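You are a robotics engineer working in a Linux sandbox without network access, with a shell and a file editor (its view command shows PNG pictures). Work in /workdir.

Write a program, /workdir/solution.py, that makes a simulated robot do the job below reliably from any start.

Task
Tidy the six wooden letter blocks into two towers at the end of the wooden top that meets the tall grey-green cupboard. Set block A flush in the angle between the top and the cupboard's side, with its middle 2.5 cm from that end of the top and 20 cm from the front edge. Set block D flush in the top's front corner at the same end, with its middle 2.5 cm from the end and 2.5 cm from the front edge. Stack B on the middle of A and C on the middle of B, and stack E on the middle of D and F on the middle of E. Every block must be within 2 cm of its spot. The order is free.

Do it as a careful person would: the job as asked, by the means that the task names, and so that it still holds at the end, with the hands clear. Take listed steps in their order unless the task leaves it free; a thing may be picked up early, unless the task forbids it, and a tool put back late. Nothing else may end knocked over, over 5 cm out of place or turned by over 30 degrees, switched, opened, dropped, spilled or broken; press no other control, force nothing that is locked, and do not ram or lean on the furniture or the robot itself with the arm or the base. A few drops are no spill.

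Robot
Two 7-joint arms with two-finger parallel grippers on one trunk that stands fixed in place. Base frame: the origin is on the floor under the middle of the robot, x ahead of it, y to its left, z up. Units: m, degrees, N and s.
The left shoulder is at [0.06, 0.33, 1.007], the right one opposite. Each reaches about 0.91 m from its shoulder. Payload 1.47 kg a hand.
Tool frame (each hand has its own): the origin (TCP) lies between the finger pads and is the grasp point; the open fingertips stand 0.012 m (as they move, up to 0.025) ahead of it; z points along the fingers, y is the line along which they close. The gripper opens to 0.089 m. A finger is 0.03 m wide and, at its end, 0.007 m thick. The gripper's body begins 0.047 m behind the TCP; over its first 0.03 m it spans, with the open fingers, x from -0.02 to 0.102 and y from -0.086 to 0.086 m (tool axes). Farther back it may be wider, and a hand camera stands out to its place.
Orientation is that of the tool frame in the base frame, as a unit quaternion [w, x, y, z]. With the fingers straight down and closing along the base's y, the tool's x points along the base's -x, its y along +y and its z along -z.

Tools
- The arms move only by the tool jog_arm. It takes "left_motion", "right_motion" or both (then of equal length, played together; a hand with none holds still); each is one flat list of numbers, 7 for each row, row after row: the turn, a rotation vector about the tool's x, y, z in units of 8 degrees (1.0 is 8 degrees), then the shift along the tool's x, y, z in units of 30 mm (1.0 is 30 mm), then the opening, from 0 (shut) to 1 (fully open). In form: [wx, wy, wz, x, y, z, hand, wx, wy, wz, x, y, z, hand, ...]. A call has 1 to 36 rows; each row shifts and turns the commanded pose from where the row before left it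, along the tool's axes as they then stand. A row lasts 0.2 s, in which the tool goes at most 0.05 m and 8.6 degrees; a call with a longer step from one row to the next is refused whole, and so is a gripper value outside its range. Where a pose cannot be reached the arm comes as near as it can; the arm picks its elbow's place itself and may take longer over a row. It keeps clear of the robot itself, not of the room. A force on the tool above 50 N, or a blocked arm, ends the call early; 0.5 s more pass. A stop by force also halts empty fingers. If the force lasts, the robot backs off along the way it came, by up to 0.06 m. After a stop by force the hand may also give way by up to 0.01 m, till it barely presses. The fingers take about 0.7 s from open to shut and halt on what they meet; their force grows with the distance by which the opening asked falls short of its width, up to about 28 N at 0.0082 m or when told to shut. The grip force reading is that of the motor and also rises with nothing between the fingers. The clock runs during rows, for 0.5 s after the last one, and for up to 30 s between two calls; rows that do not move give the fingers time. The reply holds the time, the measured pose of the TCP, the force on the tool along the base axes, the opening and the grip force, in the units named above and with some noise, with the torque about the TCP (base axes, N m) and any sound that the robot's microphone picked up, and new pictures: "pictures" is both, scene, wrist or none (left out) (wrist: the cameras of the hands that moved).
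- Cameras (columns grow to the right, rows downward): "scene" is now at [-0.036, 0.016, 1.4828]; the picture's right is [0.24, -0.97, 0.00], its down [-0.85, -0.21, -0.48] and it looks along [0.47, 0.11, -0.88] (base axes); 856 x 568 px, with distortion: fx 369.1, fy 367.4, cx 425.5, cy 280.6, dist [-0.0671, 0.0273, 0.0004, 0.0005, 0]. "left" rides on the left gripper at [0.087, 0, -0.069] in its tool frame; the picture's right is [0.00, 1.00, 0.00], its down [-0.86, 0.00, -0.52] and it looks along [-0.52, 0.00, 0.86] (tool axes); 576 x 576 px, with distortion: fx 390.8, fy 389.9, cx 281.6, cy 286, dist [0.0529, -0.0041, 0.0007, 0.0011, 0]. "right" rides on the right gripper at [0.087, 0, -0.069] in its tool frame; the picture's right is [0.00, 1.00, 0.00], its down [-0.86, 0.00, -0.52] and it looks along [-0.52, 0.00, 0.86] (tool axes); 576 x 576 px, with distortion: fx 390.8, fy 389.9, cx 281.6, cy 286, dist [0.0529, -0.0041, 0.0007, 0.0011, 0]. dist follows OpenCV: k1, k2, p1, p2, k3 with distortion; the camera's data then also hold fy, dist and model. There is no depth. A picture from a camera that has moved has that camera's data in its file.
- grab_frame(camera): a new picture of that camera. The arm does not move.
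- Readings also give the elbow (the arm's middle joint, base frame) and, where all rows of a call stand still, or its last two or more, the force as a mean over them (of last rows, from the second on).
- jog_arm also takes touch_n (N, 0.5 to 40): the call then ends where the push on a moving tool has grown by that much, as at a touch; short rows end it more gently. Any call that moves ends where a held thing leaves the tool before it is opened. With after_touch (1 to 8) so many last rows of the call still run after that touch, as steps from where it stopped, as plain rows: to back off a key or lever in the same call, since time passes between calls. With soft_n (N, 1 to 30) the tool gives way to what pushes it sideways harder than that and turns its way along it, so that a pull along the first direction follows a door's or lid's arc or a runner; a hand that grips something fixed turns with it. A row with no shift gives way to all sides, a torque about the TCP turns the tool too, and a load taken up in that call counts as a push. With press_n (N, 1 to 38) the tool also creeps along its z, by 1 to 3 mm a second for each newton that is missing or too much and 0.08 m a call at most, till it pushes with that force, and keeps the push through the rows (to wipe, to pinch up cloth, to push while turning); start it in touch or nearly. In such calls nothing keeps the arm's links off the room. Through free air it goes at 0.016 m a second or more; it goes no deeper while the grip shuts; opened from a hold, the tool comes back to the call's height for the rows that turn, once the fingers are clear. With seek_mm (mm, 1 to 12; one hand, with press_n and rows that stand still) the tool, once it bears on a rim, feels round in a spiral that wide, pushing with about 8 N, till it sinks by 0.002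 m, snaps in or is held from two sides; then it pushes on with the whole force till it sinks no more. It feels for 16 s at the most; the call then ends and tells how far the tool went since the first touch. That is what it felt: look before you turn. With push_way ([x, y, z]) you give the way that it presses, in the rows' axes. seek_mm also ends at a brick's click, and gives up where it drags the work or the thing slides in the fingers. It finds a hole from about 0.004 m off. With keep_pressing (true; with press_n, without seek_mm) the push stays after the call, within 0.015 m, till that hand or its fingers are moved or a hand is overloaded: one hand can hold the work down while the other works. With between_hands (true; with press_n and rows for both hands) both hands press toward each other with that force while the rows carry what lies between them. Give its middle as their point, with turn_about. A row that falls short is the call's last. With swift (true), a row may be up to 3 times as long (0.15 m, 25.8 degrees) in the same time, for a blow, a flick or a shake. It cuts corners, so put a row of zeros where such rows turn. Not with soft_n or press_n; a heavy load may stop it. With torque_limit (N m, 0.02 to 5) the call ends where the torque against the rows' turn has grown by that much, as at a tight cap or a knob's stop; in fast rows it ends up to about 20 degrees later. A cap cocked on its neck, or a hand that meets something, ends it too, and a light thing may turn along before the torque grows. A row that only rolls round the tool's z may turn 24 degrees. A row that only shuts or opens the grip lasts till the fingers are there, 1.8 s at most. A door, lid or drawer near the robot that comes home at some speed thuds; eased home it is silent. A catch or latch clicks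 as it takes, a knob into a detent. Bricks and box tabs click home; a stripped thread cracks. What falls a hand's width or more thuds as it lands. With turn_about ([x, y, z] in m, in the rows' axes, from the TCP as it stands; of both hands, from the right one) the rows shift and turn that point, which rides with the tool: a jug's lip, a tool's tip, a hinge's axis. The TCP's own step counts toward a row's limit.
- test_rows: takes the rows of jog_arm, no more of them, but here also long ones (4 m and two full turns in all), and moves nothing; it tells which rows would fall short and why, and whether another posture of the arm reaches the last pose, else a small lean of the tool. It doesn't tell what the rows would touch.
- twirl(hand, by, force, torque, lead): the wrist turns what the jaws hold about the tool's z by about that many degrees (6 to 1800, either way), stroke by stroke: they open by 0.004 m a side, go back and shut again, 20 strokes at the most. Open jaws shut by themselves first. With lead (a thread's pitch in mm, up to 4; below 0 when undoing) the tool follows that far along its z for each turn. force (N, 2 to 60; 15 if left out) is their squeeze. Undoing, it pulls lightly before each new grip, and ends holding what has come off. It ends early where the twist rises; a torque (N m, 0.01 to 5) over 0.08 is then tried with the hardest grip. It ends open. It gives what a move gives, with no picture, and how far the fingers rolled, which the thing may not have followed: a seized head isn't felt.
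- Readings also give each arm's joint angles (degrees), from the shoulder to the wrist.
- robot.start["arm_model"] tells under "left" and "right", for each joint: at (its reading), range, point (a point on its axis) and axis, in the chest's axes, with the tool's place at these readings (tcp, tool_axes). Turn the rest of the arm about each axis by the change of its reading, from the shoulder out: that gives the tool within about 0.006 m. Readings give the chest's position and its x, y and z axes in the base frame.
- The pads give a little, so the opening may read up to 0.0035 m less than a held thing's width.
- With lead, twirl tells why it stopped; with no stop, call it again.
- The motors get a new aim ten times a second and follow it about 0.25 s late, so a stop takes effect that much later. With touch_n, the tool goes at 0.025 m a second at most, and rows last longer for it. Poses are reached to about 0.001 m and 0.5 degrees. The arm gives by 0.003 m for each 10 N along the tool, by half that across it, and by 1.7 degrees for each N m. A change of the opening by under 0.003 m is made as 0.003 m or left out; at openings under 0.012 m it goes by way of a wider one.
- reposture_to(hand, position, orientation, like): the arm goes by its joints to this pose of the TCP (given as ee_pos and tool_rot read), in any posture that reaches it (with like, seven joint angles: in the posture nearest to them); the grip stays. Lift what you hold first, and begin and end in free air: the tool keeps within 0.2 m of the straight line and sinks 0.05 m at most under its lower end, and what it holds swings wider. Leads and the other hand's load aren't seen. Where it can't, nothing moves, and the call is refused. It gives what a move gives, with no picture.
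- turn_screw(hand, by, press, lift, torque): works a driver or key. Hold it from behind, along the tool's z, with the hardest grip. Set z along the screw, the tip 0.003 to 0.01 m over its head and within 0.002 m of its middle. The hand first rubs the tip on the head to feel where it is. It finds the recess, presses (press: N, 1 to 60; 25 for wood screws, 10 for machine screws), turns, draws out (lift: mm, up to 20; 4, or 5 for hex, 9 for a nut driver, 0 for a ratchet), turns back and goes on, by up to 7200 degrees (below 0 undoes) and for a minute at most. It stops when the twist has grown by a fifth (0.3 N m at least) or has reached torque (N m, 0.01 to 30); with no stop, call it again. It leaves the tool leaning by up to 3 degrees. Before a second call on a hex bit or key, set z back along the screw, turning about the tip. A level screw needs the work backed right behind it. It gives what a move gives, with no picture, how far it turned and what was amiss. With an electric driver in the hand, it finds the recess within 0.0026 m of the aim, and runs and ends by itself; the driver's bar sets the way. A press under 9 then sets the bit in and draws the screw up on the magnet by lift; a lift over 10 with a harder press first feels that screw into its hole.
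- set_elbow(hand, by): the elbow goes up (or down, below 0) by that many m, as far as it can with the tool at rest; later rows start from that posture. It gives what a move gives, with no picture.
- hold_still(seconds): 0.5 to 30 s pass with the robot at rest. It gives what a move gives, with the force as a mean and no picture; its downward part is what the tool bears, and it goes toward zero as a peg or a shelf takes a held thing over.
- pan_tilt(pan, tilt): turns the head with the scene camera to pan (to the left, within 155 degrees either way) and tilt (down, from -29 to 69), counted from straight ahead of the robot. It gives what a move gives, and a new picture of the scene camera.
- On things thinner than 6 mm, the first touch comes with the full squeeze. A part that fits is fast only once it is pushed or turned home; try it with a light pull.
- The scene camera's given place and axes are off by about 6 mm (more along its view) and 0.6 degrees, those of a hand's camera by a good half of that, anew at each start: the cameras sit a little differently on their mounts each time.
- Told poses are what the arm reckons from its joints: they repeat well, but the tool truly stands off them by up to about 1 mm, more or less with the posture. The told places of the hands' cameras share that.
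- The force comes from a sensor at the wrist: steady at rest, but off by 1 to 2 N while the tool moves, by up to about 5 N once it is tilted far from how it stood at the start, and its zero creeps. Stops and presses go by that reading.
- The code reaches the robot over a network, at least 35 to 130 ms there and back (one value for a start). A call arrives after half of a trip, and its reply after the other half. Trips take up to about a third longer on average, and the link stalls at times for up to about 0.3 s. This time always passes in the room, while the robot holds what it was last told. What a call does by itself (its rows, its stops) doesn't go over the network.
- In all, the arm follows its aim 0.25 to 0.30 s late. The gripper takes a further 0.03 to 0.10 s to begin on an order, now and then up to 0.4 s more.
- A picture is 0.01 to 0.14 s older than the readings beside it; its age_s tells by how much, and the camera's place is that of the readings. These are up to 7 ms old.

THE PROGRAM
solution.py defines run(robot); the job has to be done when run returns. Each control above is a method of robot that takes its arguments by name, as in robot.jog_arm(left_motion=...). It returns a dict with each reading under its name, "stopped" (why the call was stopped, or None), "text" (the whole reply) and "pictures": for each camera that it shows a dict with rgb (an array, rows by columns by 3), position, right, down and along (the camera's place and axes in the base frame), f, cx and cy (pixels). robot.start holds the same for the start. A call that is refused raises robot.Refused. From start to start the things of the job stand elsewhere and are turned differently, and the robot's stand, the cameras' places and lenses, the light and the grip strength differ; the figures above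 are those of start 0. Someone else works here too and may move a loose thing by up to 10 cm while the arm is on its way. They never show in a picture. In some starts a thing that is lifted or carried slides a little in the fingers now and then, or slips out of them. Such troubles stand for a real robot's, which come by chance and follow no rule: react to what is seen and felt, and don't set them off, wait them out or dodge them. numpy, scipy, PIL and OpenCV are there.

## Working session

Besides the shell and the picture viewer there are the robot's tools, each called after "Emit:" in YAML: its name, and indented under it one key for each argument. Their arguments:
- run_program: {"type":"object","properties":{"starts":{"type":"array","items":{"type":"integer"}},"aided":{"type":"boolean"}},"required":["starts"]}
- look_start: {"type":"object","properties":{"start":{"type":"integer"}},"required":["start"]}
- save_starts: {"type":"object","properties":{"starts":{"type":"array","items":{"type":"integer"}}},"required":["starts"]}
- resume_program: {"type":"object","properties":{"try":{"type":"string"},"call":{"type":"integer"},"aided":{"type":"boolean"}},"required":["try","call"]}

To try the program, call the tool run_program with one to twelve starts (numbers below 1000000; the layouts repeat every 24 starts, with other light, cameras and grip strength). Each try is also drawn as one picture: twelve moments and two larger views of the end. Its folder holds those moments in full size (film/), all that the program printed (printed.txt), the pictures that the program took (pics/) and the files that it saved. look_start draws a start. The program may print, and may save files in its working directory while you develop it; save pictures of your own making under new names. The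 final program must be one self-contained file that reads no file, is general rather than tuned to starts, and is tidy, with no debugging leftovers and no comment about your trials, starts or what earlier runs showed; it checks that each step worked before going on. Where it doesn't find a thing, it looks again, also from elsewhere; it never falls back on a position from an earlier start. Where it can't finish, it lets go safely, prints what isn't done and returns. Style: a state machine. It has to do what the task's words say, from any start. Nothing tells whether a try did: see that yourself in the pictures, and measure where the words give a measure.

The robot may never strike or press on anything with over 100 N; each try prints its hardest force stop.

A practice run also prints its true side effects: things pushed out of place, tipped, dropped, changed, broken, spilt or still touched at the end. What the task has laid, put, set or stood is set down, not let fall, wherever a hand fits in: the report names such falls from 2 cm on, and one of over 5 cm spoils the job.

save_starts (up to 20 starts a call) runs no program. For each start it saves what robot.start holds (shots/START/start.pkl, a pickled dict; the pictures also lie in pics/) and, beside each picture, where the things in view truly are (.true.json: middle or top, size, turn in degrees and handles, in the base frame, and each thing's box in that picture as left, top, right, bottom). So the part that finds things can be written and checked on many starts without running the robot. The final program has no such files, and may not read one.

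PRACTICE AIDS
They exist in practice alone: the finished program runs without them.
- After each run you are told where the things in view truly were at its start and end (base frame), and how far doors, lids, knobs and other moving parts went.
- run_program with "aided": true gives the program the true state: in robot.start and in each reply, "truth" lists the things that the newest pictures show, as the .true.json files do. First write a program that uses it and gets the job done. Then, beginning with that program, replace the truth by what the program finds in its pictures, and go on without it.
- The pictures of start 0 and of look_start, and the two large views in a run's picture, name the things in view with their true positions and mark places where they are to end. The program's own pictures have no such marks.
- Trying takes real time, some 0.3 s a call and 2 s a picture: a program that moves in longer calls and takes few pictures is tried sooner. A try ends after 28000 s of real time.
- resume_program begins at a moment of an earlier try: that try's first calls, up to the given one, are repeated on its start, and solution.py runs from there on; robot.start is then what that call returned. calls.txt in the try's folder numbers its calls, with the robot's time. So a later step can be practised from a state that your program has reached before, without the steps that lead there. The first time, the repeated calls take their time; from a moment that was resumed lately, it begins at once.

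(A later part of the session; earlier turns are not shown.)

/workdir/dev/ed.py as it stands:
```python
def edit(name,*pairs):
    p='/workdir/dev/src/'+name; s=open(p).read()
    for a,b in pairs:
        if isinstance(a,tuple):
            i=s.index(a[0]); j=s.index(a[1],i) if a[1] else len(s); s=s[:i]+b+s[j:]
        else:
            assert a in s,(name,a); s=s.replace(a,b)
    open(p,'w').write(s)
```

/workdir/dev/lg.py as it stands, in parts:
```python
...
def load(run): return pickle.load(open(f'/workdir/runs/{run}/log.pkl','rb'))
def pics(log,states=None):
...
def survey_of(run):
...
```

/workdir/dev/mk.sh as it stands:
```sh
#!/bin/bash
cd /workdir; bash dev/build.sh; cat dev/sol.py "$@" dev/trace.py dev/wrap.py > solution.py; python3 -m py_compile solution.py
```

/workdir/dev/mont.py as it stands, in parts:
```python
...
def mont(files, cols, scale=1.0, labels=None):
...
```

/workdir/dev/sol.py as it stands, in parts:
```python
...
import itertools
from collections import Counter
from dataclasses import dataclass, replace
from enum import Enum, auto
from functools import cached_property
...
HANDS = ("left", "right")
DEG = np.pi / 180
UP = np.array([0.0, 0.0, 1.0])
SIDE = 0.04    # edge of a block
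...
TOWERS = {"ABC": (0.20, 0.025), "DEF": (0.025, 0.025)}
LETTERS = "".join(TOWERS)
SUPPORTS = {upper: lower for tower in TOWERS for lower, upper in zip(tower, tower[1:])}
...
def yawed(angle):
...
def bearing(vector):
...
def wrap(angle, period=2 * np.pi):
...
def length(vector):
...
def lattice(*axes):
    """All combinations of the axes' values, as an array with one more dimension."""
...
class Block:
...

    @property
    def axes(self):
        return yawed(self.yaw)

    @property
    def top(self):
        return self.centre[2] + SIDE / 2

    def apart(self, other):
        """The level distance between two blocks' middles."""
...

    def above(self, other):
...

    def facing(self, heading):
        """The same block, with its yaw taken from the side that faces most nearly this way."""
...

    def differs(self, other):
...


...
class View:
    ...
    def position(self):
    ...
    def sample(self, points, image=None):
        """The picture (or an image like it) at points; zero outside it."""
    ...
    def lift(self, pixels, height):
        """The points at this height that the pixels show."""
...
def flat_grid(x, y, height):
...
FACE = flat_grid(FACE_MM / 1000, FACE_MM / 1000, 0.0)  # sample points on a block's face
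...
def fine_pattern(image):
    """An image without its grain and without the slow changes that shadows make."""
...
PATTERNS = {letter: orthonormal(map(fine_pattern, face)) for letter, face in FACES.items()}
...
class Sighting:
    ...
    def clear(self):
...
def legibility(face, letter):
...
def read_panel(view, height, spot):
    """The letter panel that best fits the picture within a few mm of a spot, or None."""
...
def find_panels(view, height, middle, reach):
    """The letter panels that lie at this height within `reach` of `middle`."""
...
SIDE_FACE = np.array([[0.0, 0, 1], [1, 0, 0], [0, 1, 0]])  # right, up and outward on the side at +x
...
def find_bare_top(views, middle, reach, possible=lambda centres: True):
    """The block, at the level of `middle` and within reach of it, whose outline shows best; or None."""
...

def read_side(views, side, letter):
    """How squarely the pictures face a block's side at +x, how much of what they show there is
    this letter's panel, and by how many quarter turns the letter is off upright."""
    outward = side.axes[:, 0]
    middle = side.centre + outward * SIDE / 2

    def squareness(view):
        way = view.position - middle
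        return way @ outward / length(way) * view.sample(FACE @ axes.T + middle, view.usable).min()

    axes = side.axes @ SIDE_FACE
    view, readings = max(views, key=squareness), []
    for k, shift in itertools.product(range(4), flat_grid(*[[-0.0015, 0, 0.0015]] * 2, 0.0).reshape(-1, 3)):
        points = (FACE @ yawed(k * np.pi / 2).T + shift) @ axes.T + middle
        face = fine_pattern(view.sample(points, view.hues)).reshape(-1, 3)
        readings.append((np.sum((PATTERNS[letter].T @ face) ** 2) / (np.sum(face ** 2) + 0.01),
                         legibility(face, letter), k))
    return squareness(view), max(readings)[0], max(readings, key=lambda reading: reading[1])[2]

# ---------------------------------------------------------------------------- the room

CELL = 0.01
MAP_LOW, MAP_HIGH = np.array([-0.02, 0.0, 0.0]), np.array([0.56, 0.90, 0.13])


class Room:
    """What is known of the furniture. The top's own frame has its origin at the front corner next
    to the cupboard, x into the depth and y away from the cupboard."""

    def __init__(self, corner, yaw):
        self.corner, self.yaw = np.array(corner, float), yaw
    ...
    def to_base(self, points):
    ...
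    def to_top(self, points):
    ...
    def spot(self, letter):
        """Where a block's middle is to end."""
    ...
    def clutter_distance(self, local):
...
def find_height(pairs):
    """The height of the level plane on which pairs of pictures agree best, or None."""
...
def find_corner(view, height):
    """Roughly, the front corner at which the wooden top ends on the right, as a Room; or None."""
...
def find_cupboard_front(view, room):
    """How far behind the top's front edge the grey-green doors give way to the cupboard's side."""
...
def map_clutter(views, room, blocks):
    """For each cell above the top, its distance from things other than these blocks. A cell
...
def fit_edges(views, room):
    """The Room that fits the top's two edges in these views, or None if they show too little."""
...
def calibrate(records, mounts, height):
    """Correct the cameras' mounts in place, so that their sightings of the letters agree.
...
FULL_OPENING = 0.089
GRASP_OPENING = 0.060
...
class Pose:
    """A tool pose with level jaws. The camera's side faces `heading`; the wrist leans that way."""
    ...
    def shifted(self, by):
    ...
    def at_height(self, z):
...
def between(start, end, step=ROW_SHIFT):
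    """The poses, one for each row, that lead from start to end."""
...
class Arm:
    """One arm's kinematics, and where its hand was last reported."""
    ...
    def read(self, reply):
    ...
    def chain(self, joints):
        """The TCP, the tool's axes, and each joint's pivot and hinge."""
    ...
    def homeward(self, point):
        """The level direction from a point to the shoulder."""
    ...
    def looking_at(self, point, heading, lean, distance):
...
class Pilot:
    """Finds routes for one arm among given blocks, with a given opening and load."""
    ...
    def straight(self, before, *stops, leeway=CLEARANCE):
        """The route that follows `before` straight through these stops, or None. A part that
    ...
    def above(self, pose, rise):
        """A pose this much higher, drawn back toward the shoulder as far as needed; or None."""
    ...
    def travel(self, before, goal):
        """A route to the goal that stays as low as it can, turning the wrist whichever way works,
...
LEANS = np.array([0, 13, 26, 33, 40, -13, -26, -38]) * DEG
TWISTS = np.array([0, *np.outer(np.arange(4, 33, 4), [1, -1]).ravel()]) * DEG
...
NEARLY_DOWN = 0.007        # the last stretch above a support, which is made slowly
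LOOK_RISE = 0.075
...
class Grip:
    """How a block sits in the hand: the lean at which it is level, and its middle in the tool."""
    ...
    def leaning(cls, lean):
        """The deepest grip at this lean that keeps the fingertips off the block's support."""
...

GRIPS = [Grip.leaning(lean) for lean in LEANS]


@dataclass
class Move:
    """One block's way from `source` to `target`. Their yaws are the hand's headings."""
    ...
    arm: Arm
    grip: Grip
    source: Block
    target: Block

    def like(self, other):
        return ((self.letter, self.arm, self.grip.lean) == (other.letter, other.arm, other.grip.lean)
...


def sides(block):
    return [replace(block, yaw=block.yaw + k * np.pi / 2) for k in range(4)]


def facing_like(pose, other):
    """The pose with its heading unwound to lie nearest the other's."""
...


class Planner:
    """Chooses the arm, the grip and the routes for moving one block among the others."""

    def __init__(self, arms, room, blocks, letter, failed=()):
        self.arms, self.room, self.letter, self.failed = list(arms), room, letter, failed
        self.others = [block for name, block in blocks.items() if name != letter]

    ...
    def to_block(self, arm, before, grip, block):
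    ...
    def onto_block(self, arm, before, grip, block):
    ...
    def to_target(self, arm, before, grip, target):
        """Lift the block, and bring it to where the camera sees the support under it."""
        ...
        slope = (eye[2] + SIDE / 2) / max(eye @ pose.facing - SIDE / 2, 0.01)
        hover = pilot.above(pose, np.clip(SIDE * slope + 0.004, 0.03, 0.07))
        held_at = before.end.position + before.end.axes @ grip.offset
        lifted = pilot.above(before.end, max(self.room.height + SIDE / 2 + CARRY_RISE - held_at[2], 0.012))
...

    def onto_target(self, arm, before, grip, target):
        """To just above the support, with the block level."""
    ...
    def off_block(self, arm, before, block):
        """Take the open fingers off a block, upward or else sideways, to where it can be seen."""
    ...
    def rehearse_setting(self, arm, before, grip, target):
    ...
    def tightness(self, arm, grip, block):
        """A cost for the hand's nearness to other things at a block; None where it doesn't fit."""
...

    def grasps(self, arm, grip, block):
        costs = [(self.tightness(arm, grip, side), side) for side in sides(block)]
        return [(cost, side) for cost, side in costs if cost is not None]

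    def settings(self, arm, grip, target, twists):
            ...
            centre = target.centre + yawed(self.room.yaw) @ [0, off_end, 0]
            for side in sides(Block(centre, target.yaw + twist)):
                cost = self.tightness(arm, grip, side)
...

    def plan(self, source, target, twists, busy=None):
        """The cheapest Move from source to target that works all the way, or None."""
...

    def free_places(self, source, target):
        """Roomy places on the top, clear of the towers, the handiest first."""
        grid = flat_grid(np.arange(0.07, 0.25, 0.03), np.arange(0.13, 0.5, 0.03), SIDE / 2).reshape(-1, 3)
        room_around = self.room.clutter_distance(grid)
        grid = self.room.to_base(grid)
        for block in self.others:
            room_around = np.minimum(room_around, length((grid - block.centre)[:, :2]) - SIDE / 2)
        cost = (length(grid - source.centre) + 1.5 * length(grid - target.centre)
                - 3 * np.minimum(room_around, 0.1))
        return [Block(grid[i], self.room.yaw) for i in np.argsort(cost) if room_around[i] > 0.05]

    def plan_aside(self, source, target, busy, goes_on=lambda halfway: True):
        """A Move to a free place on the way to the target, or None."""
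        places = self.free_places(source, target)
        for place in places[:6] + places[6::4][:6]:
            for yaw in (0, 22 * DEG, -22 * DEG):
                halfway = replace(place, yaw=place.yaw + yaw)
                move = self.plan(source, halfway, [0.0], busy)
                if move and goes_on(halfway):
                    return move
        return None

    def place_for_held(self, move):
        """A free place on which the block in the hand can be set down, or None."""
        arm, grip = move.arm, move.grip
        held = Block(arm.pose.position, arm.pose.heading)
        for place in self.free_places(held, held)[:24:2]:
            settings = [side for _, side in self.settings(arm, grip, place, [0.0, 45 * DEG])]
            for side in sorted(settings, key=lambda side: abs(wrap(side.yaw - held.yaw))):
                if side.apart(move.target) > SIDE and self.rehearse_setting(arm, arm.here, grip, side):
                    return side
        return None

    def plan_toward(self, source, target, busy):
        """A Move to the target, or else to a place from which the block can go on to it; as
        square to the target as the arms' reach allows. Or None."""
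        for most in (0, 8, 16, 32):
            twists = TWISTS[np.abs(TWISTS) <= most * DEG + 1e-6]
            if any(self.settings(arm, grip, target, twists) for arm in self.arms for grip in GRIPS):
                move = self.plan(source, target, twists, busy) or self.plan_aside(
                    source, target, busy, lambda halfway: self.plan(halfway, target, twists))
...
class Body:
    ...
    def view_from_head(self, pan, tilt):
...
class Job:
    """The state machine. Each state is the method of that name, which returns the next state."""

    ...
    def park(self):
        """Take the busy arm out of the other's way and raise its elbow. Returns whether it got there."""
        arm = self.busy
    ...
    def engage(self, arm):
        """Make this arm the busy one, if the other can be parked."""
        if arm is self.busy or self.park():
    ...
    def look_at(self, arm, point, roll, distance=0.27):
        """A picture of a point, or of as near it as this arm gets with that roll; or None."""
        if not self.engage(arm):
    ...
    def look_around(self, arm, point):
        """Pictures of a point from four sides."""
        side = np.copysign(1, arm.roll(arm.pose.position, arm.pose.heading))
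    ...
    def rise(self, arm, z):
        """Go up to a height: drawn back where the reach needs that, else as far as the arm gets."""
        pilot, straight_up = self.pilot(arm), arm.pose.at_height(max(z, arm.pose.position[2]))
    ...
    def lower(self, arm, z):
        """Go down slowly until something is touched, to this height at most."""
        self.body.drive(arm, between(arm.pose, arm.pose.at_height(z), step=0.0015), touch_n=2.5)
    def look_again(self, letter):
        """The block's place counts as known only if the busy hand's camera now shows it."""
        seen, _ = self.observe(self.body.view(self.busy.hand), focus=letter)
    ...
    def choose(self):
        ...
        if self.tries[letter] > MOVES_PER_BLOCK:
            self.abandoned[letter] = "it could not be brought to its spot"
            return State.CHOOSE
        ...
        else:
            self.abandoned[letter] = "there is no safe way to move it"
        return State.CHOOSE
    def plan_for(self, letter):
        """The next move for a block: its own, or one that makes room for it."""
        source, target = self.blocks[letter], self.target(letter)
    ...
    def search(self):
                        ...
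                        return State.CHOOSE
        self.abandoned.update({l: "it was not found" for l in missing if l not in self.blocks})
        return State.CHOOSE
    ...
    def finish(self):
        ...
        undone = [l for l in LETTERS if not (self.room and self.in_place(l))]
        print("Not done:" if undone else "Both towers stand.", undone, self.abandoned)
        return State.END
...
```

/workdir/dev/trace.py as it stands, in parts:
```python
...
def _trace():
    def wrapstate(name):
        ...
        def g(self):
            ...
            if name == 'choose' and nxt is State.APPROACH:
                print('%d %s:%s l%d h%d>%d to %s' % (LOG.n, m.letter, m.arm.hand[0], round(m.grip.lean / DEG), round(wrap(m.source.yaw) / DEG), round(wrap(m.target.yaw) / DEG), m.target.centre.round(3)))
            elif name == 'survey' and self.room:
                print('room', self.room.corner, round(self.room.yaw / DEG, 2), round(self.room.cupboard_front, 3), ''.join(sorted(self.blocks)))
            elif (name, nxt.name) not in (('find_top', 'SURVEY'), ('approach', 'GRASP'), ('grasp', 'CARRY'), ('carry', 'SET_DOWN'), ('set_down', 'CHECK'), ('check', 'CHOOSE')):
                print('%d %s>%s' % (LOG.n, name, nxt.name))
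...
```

```bash
cd /workdir; cat > /tmp/e.py <<'E'
import sys; sys.path.insert(0,'/workdir/dev')
from ed import edit
edit('30_bare.py',(('def read_side(',None),'''def read_side(views, side, letter):
    """What the pictures show on a block's side at +x: how squarely they face it, whether it bears
    this letter, and by how many quarter turns the letter is off upright."""
    axes, middle = side.axes @ SIDE_FACE, side.centre + side.axes[:, 0] * SIDE / 2

    def squareness(view):
        way = view.position - middle
        return way @ axes[:, 2] / length(way) * view.sample(FACE @ axes.T + middle, view.usable).min()

    view, shares, readings = max(views, key=squareness), [], []
    for k, x, y in itertools.product(range(4), *[(-0.0015, 0, 0.0015)] * 2):
        points = (FACE @ yawed(k * np.pi / 2).T + [x, y, 0]) @ axes.T + middle
        face = fine_pattern(view.sample(points, view.hues)).reshape(-1, 3)
        shares.append(np.sum((PATTERNS[letter].T @ face) ** 2) / (np.sum(face ** 2) + 0.01))
        readings.append((legibility(face, letter), k))
    return squareness(view), max(shares) > 0.42, max(readings)[1]


def side_to_turn_up(views, block, letter, letter_on_top):
    """The bearing of the side that should be the block's top, or None if it stands right."""
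    found = [(side.yaw, *read_side(views, side, letter)) for side in block.sides]
    lettered = {yaw: turns for yaw, squareness, shown, turns in found if shown and squareness > 0.2}
    if letter_on_top:
        return next((yaw for yaw, turns in lettered.items() if turns == 2), None)
    for yaw, turns in lettered.items():  # of two, the true top has the other at its letter's foot
        if any(abs(wrap(other - yaw - turns * np.pi / 2)) < DEG for other in lettered):
            return yaw
    return next(iter(lettered), min(found, key=lambda side: side[1])[0])

'''))
edit('00_head.py',('''    def apart(self, other):''','''    @property
    def sides(self):
        """The same block four times, with each of its sides as +x."""
        return [replace(self, yaw=self.yaw + k * np.pi / 2) for k in range(4)]

    def apart(self, other):'''))
edit('50_arm.py',
(('def sides(block):','def facing_like'),''),
('for side in sides(block)]','for side in block.sides]'),
('for side in sides(Block(centre, target.yaw + twist)):','for side in Block(centre, target.yaw + twist).sides:'),
('''GRIPS = [Grip.leaning(lean) for lean in LEANS]
''','''GRIPS = [Grip.leaning(lean) for lean in LEANS]
# Pairs of grips that differ by a quarter turn: taking with one and setting with the other tips a block.
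TIPPING_GRIPS = [[Grip(lean * DEG, np.array([0, 0, 0.022])) for lean in pair]
                 for pair in ((40, -50), (-50, 40), (33, -57), (-57, 33))]
'''),
('''    grip: Grip
    source: Block
    target: Block
''','''    grip: Grip
    source: Block
    release: Grip
    target: Block
'''),
(('    def plan(self, source','    def free_places'),'''    def first_that_works(self, options):
        """Of (cost, Move) pairs, the cheapest Move that can be made all the way; or None."""
        picked, failures = {}, Counter()
        for _, move in sorted(options, key=lambda option: option[0]):
            arm, grip = move.arm, move.grip
            grasp = arm.hand, grip.lean, move.source.yaw
            setting = arm.hand, move.release.lean, move.target.yaw, *move.target.centre
            if failures[setting] >= 2 or any(map(move.like, self.failed)):
                continue
            if grasp not in picked:
                route = self.to_block(arm, arm.here, grip, move.source)
                picked[grasp] = route and self.onto_block(arm, route, grip, move.source)
            if picked[grasp]:
                if self.rehearse_setting(arm, picked[grasp], move.release, move.target):
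                    return move
                failures[setting] += 1
        return None

    def options(self, arm, grip, grasps, release, settings):
        """A (cost, Move) pair for each of these grasps with each of these settings."""
        beside_cupboard = self.room.to_top(arm.shoulder)[1] < 0
        base = 2 * abs(grip.lean) + (grip.lean < 0) + (arm is not self.busy) + 0.5 * beside_cupboard
        for (cost_a, a), (cost_b, b) in itertools.product(grasps, settings):
            spin = abs(arm.roll(a.centre, a.yaw) - arm.roll(b.centre, b.yaw))
            yield base + cost_a + cost_b + 0.4 * spin, Move(self.letter, arm, grip, a, release, b)

    def plan(self, source, target, twists=(0.0,), suits=lambda move: True):
        """The cheapest Move from source to target that suits and works, or None."""
        options = []
        for arm, grip in itertools.product(self.arms, GRIPS):
            grasps = self.grasps(arm, grip, source.sides)
            if grasps:
                options += self.options(arm, grip, grasps, grip, self.settings(arm, grip, target, twists))
        return self.first_that_works(option for option in options if suits(option[1]))

'''),
('''    def grasps(self, arm, grip, block):
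        costs = [(self.tightness(arm, grip, side), side) for side in block.sides]''','''    def grasps(self, arm, grip, sides):
        costs = [(self.tightness(arm, grip, side), side) for side in sides]'''),
('''    def __init__(self, arms, room, blocks, letter, failed=()):
        self.arms, self.room, self.letter, self.failed = list(arms), room, letter, failed
''','''    def __init__(self, arms, busy, room, blocks, letter, failed):
        self.arms, self.busy, self.room, self.letter, self.failed = arms, busy, room, letter, failed
'''),
('''        hover = pilot.above(pose, np.clip(SIDE * slope + 0.004, 0.03, 0.07))
''','''        hover = pilot.above(pose, np.clip(SIDE * slope + 0.004, 0.03, 0.07) if slope < 2 else 0.03)
'''),
(('    def free_places',None),'''    def free_places(self, source, target):
        """Roomy places on the top, clear of the towers, the handiest first."""
        grid = flat_grid(np.arange(0.07, 0.25, 0.03), np.arange(0.13, 0.5, 0.03), SIDE / 2).reshape(-1, 3)
        room_around = self.room.clutter_distance(grid)
        grid = self.room.to_base(grid)
        for block in self.others:
            room_around = np.minimum(room_around, length((grid - block.centre)[:, :2]) - SIDE / 2)
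        cost = (length(grid - source.centre) + 1.5 * length(grid - target.centre)
                - 3 * np.minimum(room_around, 0.1))
        return [Block(grid[i], self.room.yaw) for i in np.argsort(cost) if room_around[i] > 0.05]

    def plan_aside(self, source, places, suits=lambda move: True, goes_on=lambda halfway: True):
        """A Move to one of these free places, or None."""
        for place in places[:6] + places[6::4][:6]:
            for yaw in (0, 22 * DEG, -22 * DEG):
                halfway = replace(place, yaw=place.yaw + yaw)
                move = self.plan(source, halfway, suits=suits)
                if move and goes_on(halfway):
                    return move
        return None

    def plan_toward(self, source, target):
        """A Move to the target, or else to a place from which the block can go on to it; as
        square to the target as the arms' reach allows. Or None."""
        if not any(self.grasps(arm, grip, source.sides) for arm in self.arms for grip in GRIPS):
            return None
        for most in (0, 8, 16, 32):
            twists = TWISTS[np.abs(TWISTS) <= most * DEG + 1e-6]
            if any(self.settings(arm, grip, target, twists) for arm in self.arms for grip in GRIPS):
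                move = self.plan(source, target, twists) or self.plan_aside(
                    source, self.free_places(source, target),
                    goes_on=lambda halfway: self.plan(halfway, target, twists))
                if move:
                    return move
        return None

    def plan_righting(self, source):
        """A Move that turns a block's side at +x up, or else round to face the robot; or None."""
        places, options = self.free_places(source, source), []
        for arm, (grip, release) in itertools.product(self.arms, TIPPING_GRIPS):
            grasps = self.grasps(arm, grip, [source.sides[0 if grip.lean > 0 else 2]])
            for place in places[:16:2] if grasps else []:
                settings = self.settings(arm, release, place, [0.0, 45 * DEG])
                options += self.options(arm, grip, grasps, release, settings)

        def faces_robot(move):
            return np.cos(source.yaw + move.target.yaw - move.source.yaw - self.room.yaw) < -0.5

        return self.first_that_works(options) or self.plan_aside(source, places, faces_robot)

    def place_for_held(self, move):
        """A free place on which the block in the hand can be set down, or None."""
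        arm, grip = move.arm, move.release
        held = Block(arm.pose.position, arm.pose.heading)
        for place in self.free_places(held, held)[:24:2]:
            settings = [side for _, side in self.settings(arm, grip, place, [0.0, 45 * DEG])]
            for side in sorted(settings, key=lambda side: abs(wrap(side.yaw - held.yaw))):
                if side.apart(move.target) > SIDE and self.rehearse_setting(arm, arm.here, grip, side):
                    return side
        return None

'''))
E
python3 /tmp/e.py; cat > dev/src/70_job.py <<'E'
# ---------------------------------------------------------------------------- the job

TOLERANCE = 0.008     # a block farther than this from its target is set again
NEIGHBOURLY = 0.12    # blocks this near each other may be in the hand's way
MOVES_PER_BLOCK = 16  # moves begun for one block before it is left
MOST_STEPS = 600      # states passed before the job is given up
LOOK_HEIGHT = 0.17    # least height of a hand over the top while it looks around
PLAY_AREA = (0.17, 0.30, 0.0), 0.33  # middle and reach, on the top, of where blocks are sought
# Points over the top that each hand looks straight down on, for the edges and the other things.
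OVERHEAD_VIEWS = {"right": [(0.27, 0.24, SIDE), (0.08, 0.12, 0.0)],
                  "left": [(0.27, 0.38, 2 * SIDE), (0.16, 0.48, 2 * SIDE), (0.08, 0.58, SIDE)]}
SEARCH_PLACES = [(0.12, 0.15, SIDE), (0.15, 0.36, SIDE), (0.28, 0.25, SIDE), (0.15, 0.55, SIDE)]


class State(Enum):
    FIND_TOP = auto()  # the top's height and corner, roughly
    SURVEY = auto()    # cameras, edges, blocks and other things, closely
    CHOOSE = auto()    # the next block, and how to move it
    APPROACH = auto()  # go above the block and look again
    GRASP = auto()
    CARRY = auto()
    SET_DOWN = auto()
    CHECK = auto()     # see where the block has come to stand
    PUT_AWAY = auto()  # the block in the hand can't go to its target: find it another place
    DROPPED = auto()   # the block has slipped out of the hand
    SEARCH = auto()    # look around for blocks whose place isn't known
    INSPECT = auto()   # see which way up a block lies that may have tumbled
    REVIEW = auto()    # look at the finished towers
    FINISH = auto()    # let go, clear the hands and report
    END = auto()


class Job:
    """The state machine. Each state is the method of that name, which returns the next state."""

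    def __init__(self, robot):
        self.robot, self.body = robot, Body(robot)
        self.arms = list(self.body.arms.values())
        self.busy = None        # the arm that is away from its parking place
        self.room = None
        self.overview = None    # the head's picture of the top
        self.blocks = {}        # where the blocks are believed to be
        self.last_seen = {}     # where blocks were before they were lost
        self.settled = set()    # blocks that the hand has set down
        self.tumbled = set()    # blocks that may lie another way up than is known
        self.lying = {}         # for blocks that lie wrongly, the bearing of the side to turn up
        self.left = {}          # blocks that are given up, with the reason
        self.tries = Counter()  # moves begun, by block
        self.move = None
        self.failed = []        # moves that didn't work out
        self.setbacks = 0       # times that the block in the hand couldn't be set down
        self.trouble = None     # why the job as a whole ends early

    def run(self):
        state = State.FIND_TOP
        for step in itertools.count():
            if step == MOST_STEPS:
                state = self.give_up("it takes too many steps")
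            try:
                state = getattr(self, state.name.lower())()
            except self.robot.Refused as refusal:
                state = self.give_up(f"a move was refused ({refusal})")
            if state is State.END:
                return

    def give_up(self, trouble):
        self.trouble = trouble
        return State.FINISH

    # What is known.

    def target(self, letter):
        if letter in SUPPORTS:
            return Block(self.blocks[SUPPORTS[letter]].centre + UP * SIDE, self.room.yaw)
        return Block(self.room.spot(letter), self.room.yaw)

    def ready_for(self, letter):
        return letter not in SUPPORTS or self.in_place(SUPPORTS[letter])

    def in_place(self, letter):
        return (letter in self.blocks and letter in self.settled and self.ready_for(letter)
                and length(self.blocks[letter].centre - self.target(letter).centre) < TOLERANCE)

    def covered(self, block):
        return any(other.above(block) for other in self.blocks.values())

    def forget(self, letter):
        if letter in self.blocks:
            self.last_seen[letter] = self.blocks.pop(letter)

    def planner(self, letter, without=()):
        blocks = {name: block for name, block in self.blocks.items() if name not in without}
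        return Planner(self.arms, self.busy, self.room, blocks, letter, self.failed)

    def letters_in(self, view, levels):
        """The blocks whose letters a picture shows: at these levels, or where they are expected."""
        middle, reach = self.room.to_base(PLAY_AREA[0]), PLAY_AREA[1]
        seen = {sighting.letter: sighting.block for level in levels for sighting in
                find_panels(view, self.room.height + SIDE * (level + 1), middle, reach)}
        for letter, block in self.blocks.items():
            sighting = read_panel(view, block.top, block.centre[:2])
            if sighting and sighting.clear and sighting.letter == letter:
                seen[letter] = sighting.block
        return seen

    def observe(self, view, focus=None, levels=(0,)):
        """Take in a picture. The block in `focus` is measured anew, by its outline if its letter
        doesn't show; others only if they have moved. Returns the blocks seen, and those moved."""
        seen = self.letters_in(view, levels)
        if focus in self.blocks and focus not in seen:
            outline = find_bare_top([view], self.blocks[focus].centre, 0.01)
            if outline and all(outline.apart(block) > SIDE / 2 for block in seen.values()):
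                seen[focus] = outline
        moved = {letter for letter, block in seen.items()
                 if letter not in self.blocks or block.differs(self.blocks[letter])}
        self.blocks.update({letter: seen[letter] for letter in seen if letter in moved or letter == focus})
        for letter, block in list(self.blocks.items()):
            if letter not in seen and any(block.above(other) or block.overlaps(other)
                                          for other in seen.values()):
                self.forget(letter)
        return set(seen), moved

    def find_bare_block(self, views):
        """A block with no letter on top, on the wooden top or on another block; or None."""
        def possible(centres):
            local = self.room.to_top(centres)
            free = self.room.clutter_distance(local.reshape(-1, 3)).reshape(local.shape[:2]) > 0.01
            for block in self.blocks.values():
                free &= length(centres - block.centre) > 0.035
            return free & (local[..., :2].min(axis=-1) > 0)

        found = find_bare_top(views, self.room.to_base(PLAY_AREA[0]) + UP * SIDE / 2, PLAY_AREA[1], possible)
        for block in self.blocks.values():
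            if not (found or self.covered(block)):
                found = find_bare_top(views, block.centre + UP * SIDE, SIDE / 2)
        return found

    # Getting about with an empty hand.

    def parking_pose(self, arm, height):
        place = np.array([*arm.shoulder[:2] + [0.22, np.copysign(0.12, arm.shoulder[1])], height + 0.22])
        roll = np.clip(arm.roll(arm.pose.position, arm.pose.heading), -145 * DEG, 145 * DEG)
        return Pose(place, bearing(place - arm.shoulder) + roll)

    def pilot(self, arm):
        return Pilot(arm, self.room, self.blocks.values(), self.body.openings[arm.hand])

    def park(self):
        """Take the busy arm out of the other's way and raise its elbow. Returns whether it got there."""
        arm = self.busy
        if arm:
            route = self.pilot(arm).travel(arm.here, self.parking_pose(arm, self.room.height))
            if not (route and self.body.drive(arm, route.poses)):
                return False
            self.body.raise_elbow(arm)
        self.busy = None
        return True

    def engage(self, arm):
        """Make this arm the busy one, if the other can be parked."""
        if arm is self.busy or self.park():
            self.busy = arm
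        return arm is self.busy

    def look_at(self, arm, point, roll, lean=-28 * DEG):
        """A picture of a point, or of as near it as this arm gets with that roll; or None."""
        if not self.engage(arm):
            return None
        pilot = Pilot(arm, self.room, self.blocks.values(), FULL_OPENING)
        heading = bearing(point - arm.shoulder) + roll
        for back in np.arange(0, 0.3, 0.03):
            pose = arm.looking_at(point + back * arm.homeward(point), heading, lean * np.cos(roll), 0.27)
            pose = pose.at_height(max(pose.position[2], self.room.height + LOOK_HEIGHT))
            route = pilot.travel(arm.here, pose)
            if route:
                self.body.drive(arm, route.poses, FULL_OPENING)
                return self.body.view(arm.hand)
        return None

    def look_around(self, arm, point, **how):
        """Pictures of a point from four sides."""
        side = np.copysign(1, arm.roll(arm.pose.position, arm.pose.heading))
        views = (self.look_at(arm, point, side * roll * DEG, **how) for roll in (135, 45, -45, -135))
        return filter(None, views)

    def arms_for(self, point):
        """Both arms, the handier for this point first."""
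        return sorted(self.arms, key=lambda arm: length(point - arm.shoulder) - 0.1 * (arm is self.busy))

    def rise(self, arm, z):
        """Go up to a height: drawn back where the reach needs that, else as far as the arm gets."""
        pilot, straight_up = self.pilot(arm), arm.pose.at_height(max(z, arm.pose.position[2]))
        goal = pilot.above(arm.pose, z - arm.pose.position[2])
        route = goal and pilot.straight(arm.here, goal)
        poses = route.poses if route else list(filter(arm.reaches, between(arm.pose, straight_up)))
        self.body.drive(arm, poses)

    def lower(self, arm, z):
        """Go down slowly until something is touched, to this height at most."""
        self.body.drive(arm, between(arm.pose, arm.pose.at_height(z), step=0.0015), touch_n=2.5)

    def look_again(self, letter):
        """The block's place counts as known only if the busy hand's camera now shows it."""
        seen, _ = self.observe(self.body.view(self.busy.hand), focus=letter)
        if letter not in seen:
            self.forget(letter)
        return State.CHOOSE

    # The states.

    def find_top(self):
        body, pairs, height = self.body, [], None
        views = {arm.hand: body.view(arm.hand, self.robot.start) for arm in self.arms}
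        for shift in ([-0.07, 0, 0], [0, 0.05, 0.03], [0.07, 0, 0.03]):
            for arm in self.arms:
                body.drive(arm, between(arm.pose, arm.pose.shifted(np.array(shift))))
                pairs.append((views[arm.hand], body.view(arm.hand)))
                views[arm.hand] = pairs[-1][1]
            height = find_height(pairs)
            if height:
                break
        else:
            return self.give_up("the wooden top was not found")
        for arm in self.arms:
            body.drive(arm, between(arm.pose, facing_like(self.parking_pose(arm, height), arm.pose)))
            body.raise_elbow(arm)
        for pan, tilt in ((0, 48), (-15, 42), (15, 55)):
            self.overview = body.view_from_head(pan, tilt)
            self.room = find_corner(self.overview, height)
            front = self.room and find_cupboard_front(self.overview, self.room)
            if front is not None:
                self.room.cupboard_front = front
                break
        return State.SURVEY if self.room else self.give_up("the top's corner was not found")

    def survey(self):
        room, views, records = self.room, [], []
        middle, reach = room.to_base(PLAY_AREA[0]), PLAY_AREA[1]
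        for offset in ([0, 0, 0], [-0.04, -0.08, 0], [0.04, 0.06, 0]):
            for arm in self.arms[::-1]:
                new = list(self.look_around(arm, room.to_base(np.add([0.15, 0.33, SIDE], offset))))
                roll = np.copysign(45 * DEG, arm.roll(arm.pose.position, arm.pose.heading))
                new += filter(None, (self.look_at(arm, room.to_base(np.add(place, offset)), roll)
                                     for place in OVERHEAD_VIEWS[arm.hand]))
                records += [(view, sighting) for view in new
                            for sighting in find_panels(view, room.height + SIDE, middle, reach)]
                views += new
            if any(sum(view.camera == hand for view, _ in records) < 8 for hand in HANDS):
                continue
            height, misfit = calibrate(records, {hand: self.body.mounts[hand] for hand in HANDS}, room.height)
            edges = fit_edges(views, Room([*room.corner[:2], height], room.yaw))
            if edges and misfit < 1.5:
                break
        else:
            return self.give_up("the top and the blocks could not be measured")
        edges.cupboard_front = room.cupboard_front + edges.to_top(room.corner)[0]
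        self.room = edges
        for view, sighting in records:
            again = read_panel(view, height + SIDE, view.lift(sighting.pixel[None], height + SIDE)[0, :2])
            if again and again.clear:
                self.blocks[again.letter] = again.block
        self.room.gaps = map_clutter([self.overview, *views], self.room, self.blocks.values())
        return State.CHOOSE

    def choose(self):
        wanted = [letter for letter in LETTERS if letter not in self.left]
        if any(letter not in self.blocks for letter in wanted):
            return State.SEARCH
        if self.tumbled & self.blocks.keys():
            return State.INSPECT
        letter = next((name for name in wanted if self.ready_for(name) and not self.in_place(name)), None)
        if letter is None:
            return State.REVIEW
        self.tries[letter] += 1
        if self.tries[letter] > MOVES_PER_BLOCK:
            self.left[letter] = "it could not be brought to its spot"
            return State.CHOOSE
        self.move = self.plan_for(letter)
        if self.move:
            return State.APPROACH
        if self.busy or self.failed:
            self.park()
            self.failed.clear()
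        else:
            self.left[letter] = "there is no safe way to move it"
        return State.CHOOSE

    def plan_for(self, letter):
        """The next move for a block: its own, or one that makes room for it."""
        source, target, planner = self.blocks[letter], self.target(letter), self.planner(letter)
        loose = {name: block for name, block in self.blocks.items()
                 if name != letter and not self.in_place(name)}
        in_the_way = [name for name, block in loose.items()
                      if block.above(source) or block.apart(target) < 1.5 * SIDE]
        if not in_the_way:
            righting = letter in self.lying and self.tries[letter] < MOVES_PER_BLOCK // 2
            move = (righting and planner.plan_righting(source.facing(self.lying[letter]))
                    or planner.plan_toward(source, target))
            if move:
                return move
            near = [name for name, block in loose.items()
                    if min(block.apart(source), block.apart(target)) < NEIGHBOURLY]
            if near and self.planner(letter, without=near).plan_toward(source, target):
                in_the_way = near
        for name in sorted(in_the_way, key=lambda name: loose[name].apart(source)):
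            planner = self.planner(name)
            places = [place for place in planner.free_places(loose[name], loose[name])
                      if min(place.apart(source), place.apart(target)) > NEIGHBOURLY + 0.005]
            move = not self.covered(loose[name]) and planner.plan_aside(loose[name], places)
            if move:
                return move
        return None

    def approach(self):
        move, arm = self.move, self.move.arm
        route = self.engage(arm) and self.planner(move.letter).to_block(arm, arm.here, move.grip, move.source)
        if not (route and self.body.drive(arm, route.poses, GRASP_OPENING)):
            self.failed.append(move)
            return State.CHOOSE
        seen, moved = self.observe(self.body.view(arm.hand), focus=move.letter)
        if move.letter not in seen:
            self.failed.append(move)
            self.forget(move.letter)
            return State.SEARCH
        if moved:
            return State.CHOOSE
        move.source = self.blocks[move.letter].facing(move.source.yaw)
        return State.GRASP

    def grasp(self):
        move, arm = self.move, self.move.arm
        route = self.planner(move.letter).onto_block(arm, arm.here, move.grip, move.source)
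        if route and self.body.drive(arm, route.poses, touch_n=4):
            self.body.drive(arm, [], 0.0)
            if arm.holds_block:
                self.settled.discard(move.letter)
                self.setbacks = 0
                return State.CARRY
            self.body.drive(arm, [], GRASP_OPENING)
        self.failed.append(move)
        self.rise(arm, move.source.centre[2] + LOOK_RISE)
        return self.look_again(move.letter)

    def carry(self):
        move, arm = self.move, self.move.arm
        route = self.planner(move.letter).to_target(arm, arm.here, move.release, move.target)
        arrived = route and self.body.drive(arm, route.poses)
        if not arm.holds_block:
            return State.DROPPED
        return State.SET_DOWN if arrived else State.PUT_AWAY

    def set_down(self):
        move, arm = self.move, self.move.arm
        support = SUPPORTS.get(move.letter) if move.target.top > self.room.height + 1.5 * SIDE else None
        if support:
            self.observe(self.body.view(arm.hand), focus=support)
            if not self.in_place(support):
                return State.PUT_AWAY
            move.target = replace(move.target, centre=self.target(move.letter).centre)
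        route = self.planner(move.letter).onto_target(arm, arm.here, move.release, move.target)
        if not route:
            return State.PUT_AWAY
        rest = route.end.position[2] - NEARLY_DOWN
        if self.body.drive(arm, route.poses, touch_n=4) and arm.holds_block:
            self.lower(arm, rest - 0.008)
        if not arm.holds_block:
            return State.DROPPED
        if not -0.006 < arm.pose.position[2] - rest < 0.012:
            self.forget(support)
            return State.PUT_AWAY
        self.body.drive(arm, [], GRASP_OPENING)
        self.blocks[move.letter] = move.target
        self.settled.add(move.letter)
        if self.lying.pop(move.letter, None) is not None and not self.in_place(move.letter):
            self.tumbled.add(move.letter)
        return State.CHECK

    def check(self):
        move, arm = self.move, self.move.arm
        route = self.planner(move.letter).off_block(arm, arm.here, move.target)
        if not (route and self.body.drive(arm, route.poses)):
            self.rise(arm, move.target.centre[2] + LOOK_RISE)
        return self.look_again(move.letter)

    def put_away(self):
        move, arm = self.move, self.move.arm
        self.failed.append(replace(move))
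        self.setbacks += 1
        place = self.setbacks <= 3 and self.planner(move.letter).place_for_held(move)
        if place:
            move.target = place
            return State.CARRY
        self.lower(arm, self.room.height)
        return State.DROPPED

    def dropped(self):
        move, arm = self.move, self.move.arm
        self.forget(move.letter)
        self.last_seen[move.letter] = Block(arm.pose.position, 0.0)
        self.tumbled.add(move.letter)
        self.body.drive(arm, [], GRASP_OPENING)
        self.rise(arm, self.room.height + LOOK_HEIGHT)
        return self.look_again(move.letter)

    def search(self):
        def missing():
            return [letter for letter in LETTERS if letter not in self.blocks and letter not in self.left]

        places = [self.room.to_base([*self.room.to_top(self.last_seen[letter].centre)[:2], SIDE])
                  for letter in missing() if letter in self.last_seen]
        for place in [*places, *self.room.to_base(SEARCH_PLACES)]:
            for arm in self.arms_for(place):
                views = []
                for view in self.look_around(arm, place):
                    self.observe(view, levels=(0, 1, 2))
                    views.append(view)
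                    if not missing():
                        return State.CHOOSE
                bare = self.find_bare_block(views)
                if bare:
                    self.tumbled.add(missing()[0])
                    self.blocks[missing()[0]] = bare
                    return State.INSPECT
        self.left.update({letter: "it was not found" for letter in missing()})
        return State.CHOOSE

    def inspect(self):
        letter = min(self.tumbled & self.blocks.keys())
        self.tumbled.discard(letter)
        self.lying.pop(letter, None)
        middle = self.blocks[letter].centre
        views = list(self.look_around(self.arms_for(middle)[0], middle, lean=0.0))
        on_top = [letter in self.letters_in(view, levels=(0,)) for view in views]
        for view in views:
            self.observe(view)
        if not any(on_top):
            self.forget(letter)
            bare = find_bare_top(views, middle, 0.015)
            if not bare or any(map(bare.overlaps, self.blocks.values())):
                return State.CHOOSE
            self.blocks[letter] = bare
        side = side_to_turn_up(views, self.blocks[letter], letter, any(on_top))
        if side is not None:
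            self.lying[letter] = side
        return State.CHOOSE

    def review(self):
        for tower in TOWERS:
            letter = next((letter for letter in tower[::-1] if self.in_place(letter)), None)
            if letter is None:
                continue
            point = self.blocks[letter].centre + UP * SIDE / 2
            arms = sorted(self.arms, key=lambda arm: arm is not self.busy)
            views = itertools.chain.from_iterable(self.look_around(arm, point) for arm in arms)
            if not any(letter in self.observe(view, focus=letter)[0] for view in views):
                self.forget(letter)
            if not self.in_place(letter):
                return State.CHOOSE
        return State.FINISH

    def finish(self):
        with suppress(self.robot.Refused):
            if self.busy and self.busy.holds_block:
                self.lower(self.busy, self.room.height)
                self.body.drive(self.busy, [], GRASP_OPENING)
                self.rise(self.busy, self.room.height + LOOK_HEIGHT)
            self.park()
        undone = [letter for letter in LETTERS if not self.in_place(letter)]
        for letter in undone:
            reason = self.left.get(letter) or self.trouble or "the block under it is not in place"
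            print(f"Not done: block {letter}, because {reason}.")
        if not undone:
            print("Both towers stand.")
        return State.END


def run(robot):
    Job(robot).run()
E
cat > /tmp/e.py <<'E'
import sys; sys.path.insert(0,'/workdir/dev')
from ed import edit
edit('00_head.py',('''    def facing(self, heading):''','''    def overlaps(self, other):
        return length(self.centre - other.centre) < 0.75 * SIDE

    def facing(self, heading):'''),
('from collections import Counter\n','from collections import Counter\nfrom contextlib import suppress\n'))
E
python3 /tmp/e.py; bash dev/mk.sh; python3 -m pyflakes dev/sol.py 2>&1 | head
```

```text
python3.13: No module named pyflakes
```

```bash
cd /workdir; cat > /tmp/e.py <<'E'
import sys; sys.path.insert(0,'/workdir/dev')
from ed import edit
edit('70_job.py',
('''        self.settled = set() ''','''        self.mirages = []       # outlines that proved not to be blocks
        self.settled = set() '''),
('''            for block in self.blocks.values():
                free &=''','''            for block in [*self.blocks.values(), *self.mirages]:
                free &='''),
(('''        def possible(centres):''','''    # Getting about'''),'''        def possible(centres):
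            local = self.room.to_top(centres)
            free = self.room.clutter_distance(local.reshape(-1, 3)).reshape(local.shape[:2]) > 0.01
            for block in [*self.blocks.values(), *self.mirages]:
                free &= length(centres - block.centre) > 0.035
            return free & (local[..., :2].min(axis=-1) > 0)

        areas = [(self.room.to_base(PLAY_AREA[0]) + UP * SIDE / 2, PLAY_AREA[1])]
        areas += [(block.centre + UP * SIDE, SIDE / 2) for block in self.blocks.values()]
        return next(filter(None, (find_bare_top(views, *area, possible) for area in areas)), None)

'''),
('''            if not bare or any(map(bare.overlaps, self.blocks.values())):
''','''            if not bare or any(map(bare.overlaps, self.blocks.values())):
                self.mirages.append(self.last_seen[letter])
'''),
)
s=open('/workdir/dev/trace.py').read()
s=s.replace("print('%d %s:%s l%d h%d>%d to %s' % (LOG.n, m.letter, m.arm.hand[0], round(m.grip.lean / DEG),","print('%d %s:%s l%d%s h%d>%d %s' % (LOG.n, m.letter, m.arm.hand[0], round(m.grip.lean / DEG), '' if m.grip is m.release else 'TIP',")
s=s.replace("m.target.centre.round(3)))","'' if self.room.to_top(m.target.centre)[1] < .06 else m.target.centre.round(3)))")
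s=s.replace("            elif name == 'survey' and","            elif name == 'inspect':\n                print(LOG.n, 'inspect', {k: round(wrap(v) / DEG) for k, v in self.lying.items()}, len(self.mirages))\n            elif name == 'survey' and")
s=s.replace("('check', 'CHOOSE')):","('check', 'CHOOSE'), ('choose', 'REVIEW'), ('review', 'FINISH'), ('finish', 'END')):")
open('/workdir/dev/trace.py','w').write(s)
E
python3 /tmp/e.py; bash dev/mk.sh; cat > /tmp/a.py <<'E'
import sys,time; sys.path.insert(0,'/workdir/dev')
from lg import *
for run in ('008_start0','008_start2','009_start1','009_start3','009_start4'):
    log=load(run); out=[]
    for i,t,v,r,last in pics(log,('approach','set_down','check')):
        L=t['move'][0]
        if t['state']=='set_down':
            L=SUPPORTS.get(L)
            if not L or t['move'][6][2]<.89: continue
        c,y=t['blocks'][L] if t['state']!='check' else t['move'][6:8]
        s=read_panel(v,c[2]+.02,c[:2]); ok=s and s.clear and s.letter==L
        t0=time.time(); b=find_bare_top([v],c,.01)
        out.append('%s%s%s:%s'%(t['state'][0],L,'' if ok else '!','-' if not b else '%.0f'%(1000*length(b.centre-(s.block.centre if ok else c)))))
    print(run,' '.join(out),round(time.time()-t0,2))
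E
OMP_NUM_THREADS=1 python3 /tmp/a.py
```

```text
008_start0 aA:- aA:- aA:- aA:- cA:- aA:- cA:- aB:- sA:- cB:- aC:- sB:- cC:- aD:- cD:- aE:- sD:- cE:- aF:1 aF:4 sE:- cF:1 0.06
008_start2 aA:- cA:- aA:- cA:- aA:- cA:- aA:- cA:- aB:1 sA:- cB:- aC:- sB:- cC:- aD!:- aD:- aD:- cD:- aE:- sD:- cE:- aF:3 sE:3 cF:1 0.06
009_start1 aA:- cA:- aB:- sA:- cB:- aC:4 sB:- cC:- aD:- aD:- cD:- aE:- sD:- cE:- aF!:- aF:4 sE:- cF:3 0.06
009_start3 aA:3 cA:2 aA:- cA:- aB:- cB:- aB:- sA:- cB:- aC!:1 aC:- cC:- aC:- sB:- cC:- aD:- cD:- aE:- sD!:- cE:- aD:- cD:- aE:- sD:- cE:1 aF:2 sE:- cF:2 0.07
009_start4 aA:- cA:- aB:- sA:- cB:- aC!:2 aC!:4 aC!:2 aC:- aC:- sB:- cC:- aD:- cD:- aE:- sD:- cE:- aF:1 sE:- cF:1 0.07
```

```bash
cd /workdir; cat > /tmp/e.py <<'E'
import sys; sys.path.insert(0,'/workdir/dev')
from ed import edit
edit('70_job.py',
(('''        if focus in self.blocks and focus not in seen:''','''        moved = {'''),'''        if focus in self.blocks and focus not in seen:
            believed = self.blocks[focus]
            outline = find_bare_top([view], believed.centre, 0.01)
            if outline and not any(map(outline.overlaps, seen.values())):
                seen[focus] = outline if outline.differs(believed) else believed
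'''))
E
python3 /tmp/e.py; bash dev/mk.sh; cat > dev/t12.py <<'E'
"""displaced blocks on real maps: python3 dev/t12.py run…"""
import sys,time,os; sys.path.insert(0,'/workdir/dev')
from lg import *
def state(run):
    f=f'/tmp/st_{run}.pkl'
    if not os.path.exists(f) or '-f' in sys.argv:
        log=load(run); over,V,room,B=survey_of(run); e=fit_edges(V,room); e.cupboard_front=room.cupboard_front
        e.gaps=map_clutter([over,*V],e,B.values())
        i=next(i for i,x in enumerate(log) if x[3] and x[3]['state']=='approach'); last=[x[2] for x in log[:i] if 'left_ee_pos' in x[2]][-1]
        nap=[x['centre'] for x in log[0][2].get('truth',[]) if x['name']=='used nappy']
        st={k:v for k,v in log[0][2].items() if k!='truth'}
        pickle.dump((st,{k:v for k,v in last.items() if k!='pictures'},e,B),open(f,'wb'))
    st,last,room,B=pickle.load(open(f,'rb'))
    arms=[Arm(h,st) for h in HANDS]
    for a in arms: a.read(last)
    return arms,room,B
# true things in the top frame (lo, hi)
THINGS=[((.307,.165,0),(.458,.401,.115)),((.075,.53,0),(.14,.615,.054)),((.19,.52,.06),(.51,1.07,.103)),((.19,.62,0),(.51,.97,.06))]
def valid(room,b,others):
    P=room.to_top(b.centre+lattice(*[[-.021,0,.021]]*2,[0.]).reshape(-1,3)@b.axes.T)
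    if P[:,0].min()<0: return False
    for lo,hi in THINGS:
        if ((P>lo)&(P<hi)).all(-1).any(): return False
    return all(b.apart(o)>.05 for o in others)
if __name__=='__main__':
  for run in [a for a in sys.argv[1:] if a[0]!='-']:
    arms,room,B=state(run); rng=np.random.default_rng(1); n=0; bad=[]; t=time.time()
    while n<60:
        L=LETTERS[rng.integers(6)]; an=rng.uniform(0,2*np.pi); d=rng.uniform(.06,.1)
        b=Block(B[L].centre+[d*np.cos(an),d*np.sin(an),0],B[L].yaw+rng.uniform(-8,8)*DEG)
        BB={k:v for k,v in B.items() if k>L}
        if not valid(room,b,BB.values()): continue
        n+=1; P=Planner(arms,arms[0],room,{},L,[])
        def can(arm,grip):
            for _,s in P.grasps(arm,grip,b.sides):
                r=P.to_block(arm,arm.here,grip,s); r=r and P.onto_block(arm,r,grip,s)
                if r: return True
        if not any(can(a,g) for g in GRIPS for a in arms): bad.append((L,*room.to_top(b.centre)[:2].round(2).tolist(),round(wrap(b.yaw,np.pi/2)/DEG)))
    print(run,room.corner[:2].round(2),len(bad),bad,round(time.time()-t))
E
OMP_NUM_THREADS=1 python3 dev/t12.py 008_start0 008_start2 009_start1 009_start3 009_start4 009_start5
```

```text
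008_start0 [ 0.36 -0.17] 18 [('D', 0.04, 0.49, 5), ('E', 0.27, 0.3, 15), ('E', 0.27, 0.33, 20), ('B', 0.26, 0.17, 0), ('A', 0.21, 0.49, -3), ('A', 0.16, 0.5, 7), ('E', 0.26, 0.27, 21), ('A', 0.2, 0.51, -2), ('E', 0.27, 0.32, 28), ('D', 0.05, 0.51, -1), ('E', 0.24, 0.28, 18), ('B', 0.27, 0.24, 6), ('D', 0.05, 0.51, -4), ('B', 0.26, 0.22, 0), ('A', 0.26, 0.44, -5), ('D', 0.06, 0.48, 4), ('B', 0.28, 0.22, -2), ('A', 0.25, 0.48, -3)] 4
008_start2 [ 0.46 -0.27] 13 [('E', 0.27, 0.3, 3), ('E', 0.27, 0.33, 9), ('B', 0.25, 0.16, 34), ('E', 0.27, 0.27, 9), ('A', 0.21, 0.49, -2), ('E', 0.27, 0.32, 17), ('D', 0.05, 0.48, -1), ('B', 0.26, 0.23, 40), ('D', 0.05, 0.48, -4), ('B', 0.25, 0.21, 34), ('A', 0.26, 0.42, -5), ('B', 0.28, 0.21, 32), ('A', 0.25, 0.45, -3)] 7
009_start1 [ 0.4  -0.17] 7 [('D', 0.04, 0.53, 5), ('E', 0.28, 0.39, -1), ('A', 0.22, 0.54, -20), ('A', 0.16, 0.55, -9), ('A', 0.21, 0.56, -19), ('D', 0.05, 0.54, -4), ('A', 0.25, 0.52, -19)] 2
009_start3 [ 0.56 -0.27] 11 [('D', 0.04, 0.52, 5), ('E', 0.28, 0.35, -6), ('E', 0.28, 0.38, -1), ('A', 0.21, 0.52, -3), ('E', 0.28, 0.32, 0), ('A', 0.2, 0.54, -2), ('B', 0.26, 0.27, 6), ('D', 0.05, 0.54, -4), ('A', 0.26, 0.47, -5), ('B', 0.28, 0.25, -3), ('A', 0.25, 0.51, -3)] 4
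009_start4 [ 0.36 -0.17] 9 [('D', 0.04, 0.54, 5), ('E', 0.29, 0.41, 36), ('A', 0.23, 0.54, -10), ('A', 0.17, 0.55, 1), ('A', 0.22, 0.57, -8), ('D', 0.05, 0.55, -1), ('D', 0.05, 0.56, -4), ('A', 0.27, 0.5, -12), ('A', 0.26, 0.53, -9)] 6
009_start5 [ 0.41 -0.18] 8 [('E', 0.28, 0.4, -1), ('A', 0.23, 0.53, -1), ('A', 0.17, 0.54, 10), ('E', 0.28, 0.33, 0), ('A', 0.22, 0.56, 0), ('A', 0.27, 0.48, -3), ('B', 0.28, 0.28, 12), ('A', 0.26, 0.52, -1)] 12
```

```bash
cd /workdir; cat > dev/t13.py <<'E'
import sys; sys.path.insert(0,'/workdir/dev')
from t12 import *
def draw(room,o=None):
    so=room.gaps<0; z=np.arange(so.shape[2]); k=round(CELL*700); ims=[]
    top=(so*(z+1)).max(2); bot=np.where(so.any(2),so.argmax(2)+1,0)
    for hm in (top,bot):
        im=cv2.applyColorMap((hm[::-1,::-1]*255/(len(z))).astype(np.uint8),cv2.COLORMAP_JET); im[hm[::-1,::-1]==0]=255
        im=cv2.resize(im,None,fx=k,fy=k,interpolation=0)
        px=lambda p:(int((MAP_HIGH[1]-p[1])/CELL*k+k/2),int((MAP_HIGH[0]-p[0])/CELL*k+k/2))
        for lo,hi in THINGS: cv2.rectangle(im,px(lo),px(hi),(0,0,0),1)
        ims.append(im[60:,100:])
    return ims
if __name__=='__main__':
    ims=[]
    for run in sys.argv[1:]:
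        arms,room,B=state(run); ims+=draw(room)
        log=load(run); o=[v for i,t,v,r,_ in pics(log,('find_top',)) if v.camera=='scene'][-1]
        g=room.to_base(flat_grid(np.arange(.565,-.025,-1/700),np.arange(.905,-.005,-1/700),0))
        ims.append(o.sample(g)[60:,100:,::-1].astype(np.uint8))
    cv2.imwrite('/tmp/m.png',mont(ims,3))
E
OMP_NUM_THREADS=1 python3 dev/t13.py 008_start0 009_start5 009_start3
```

```text
(no output)
```

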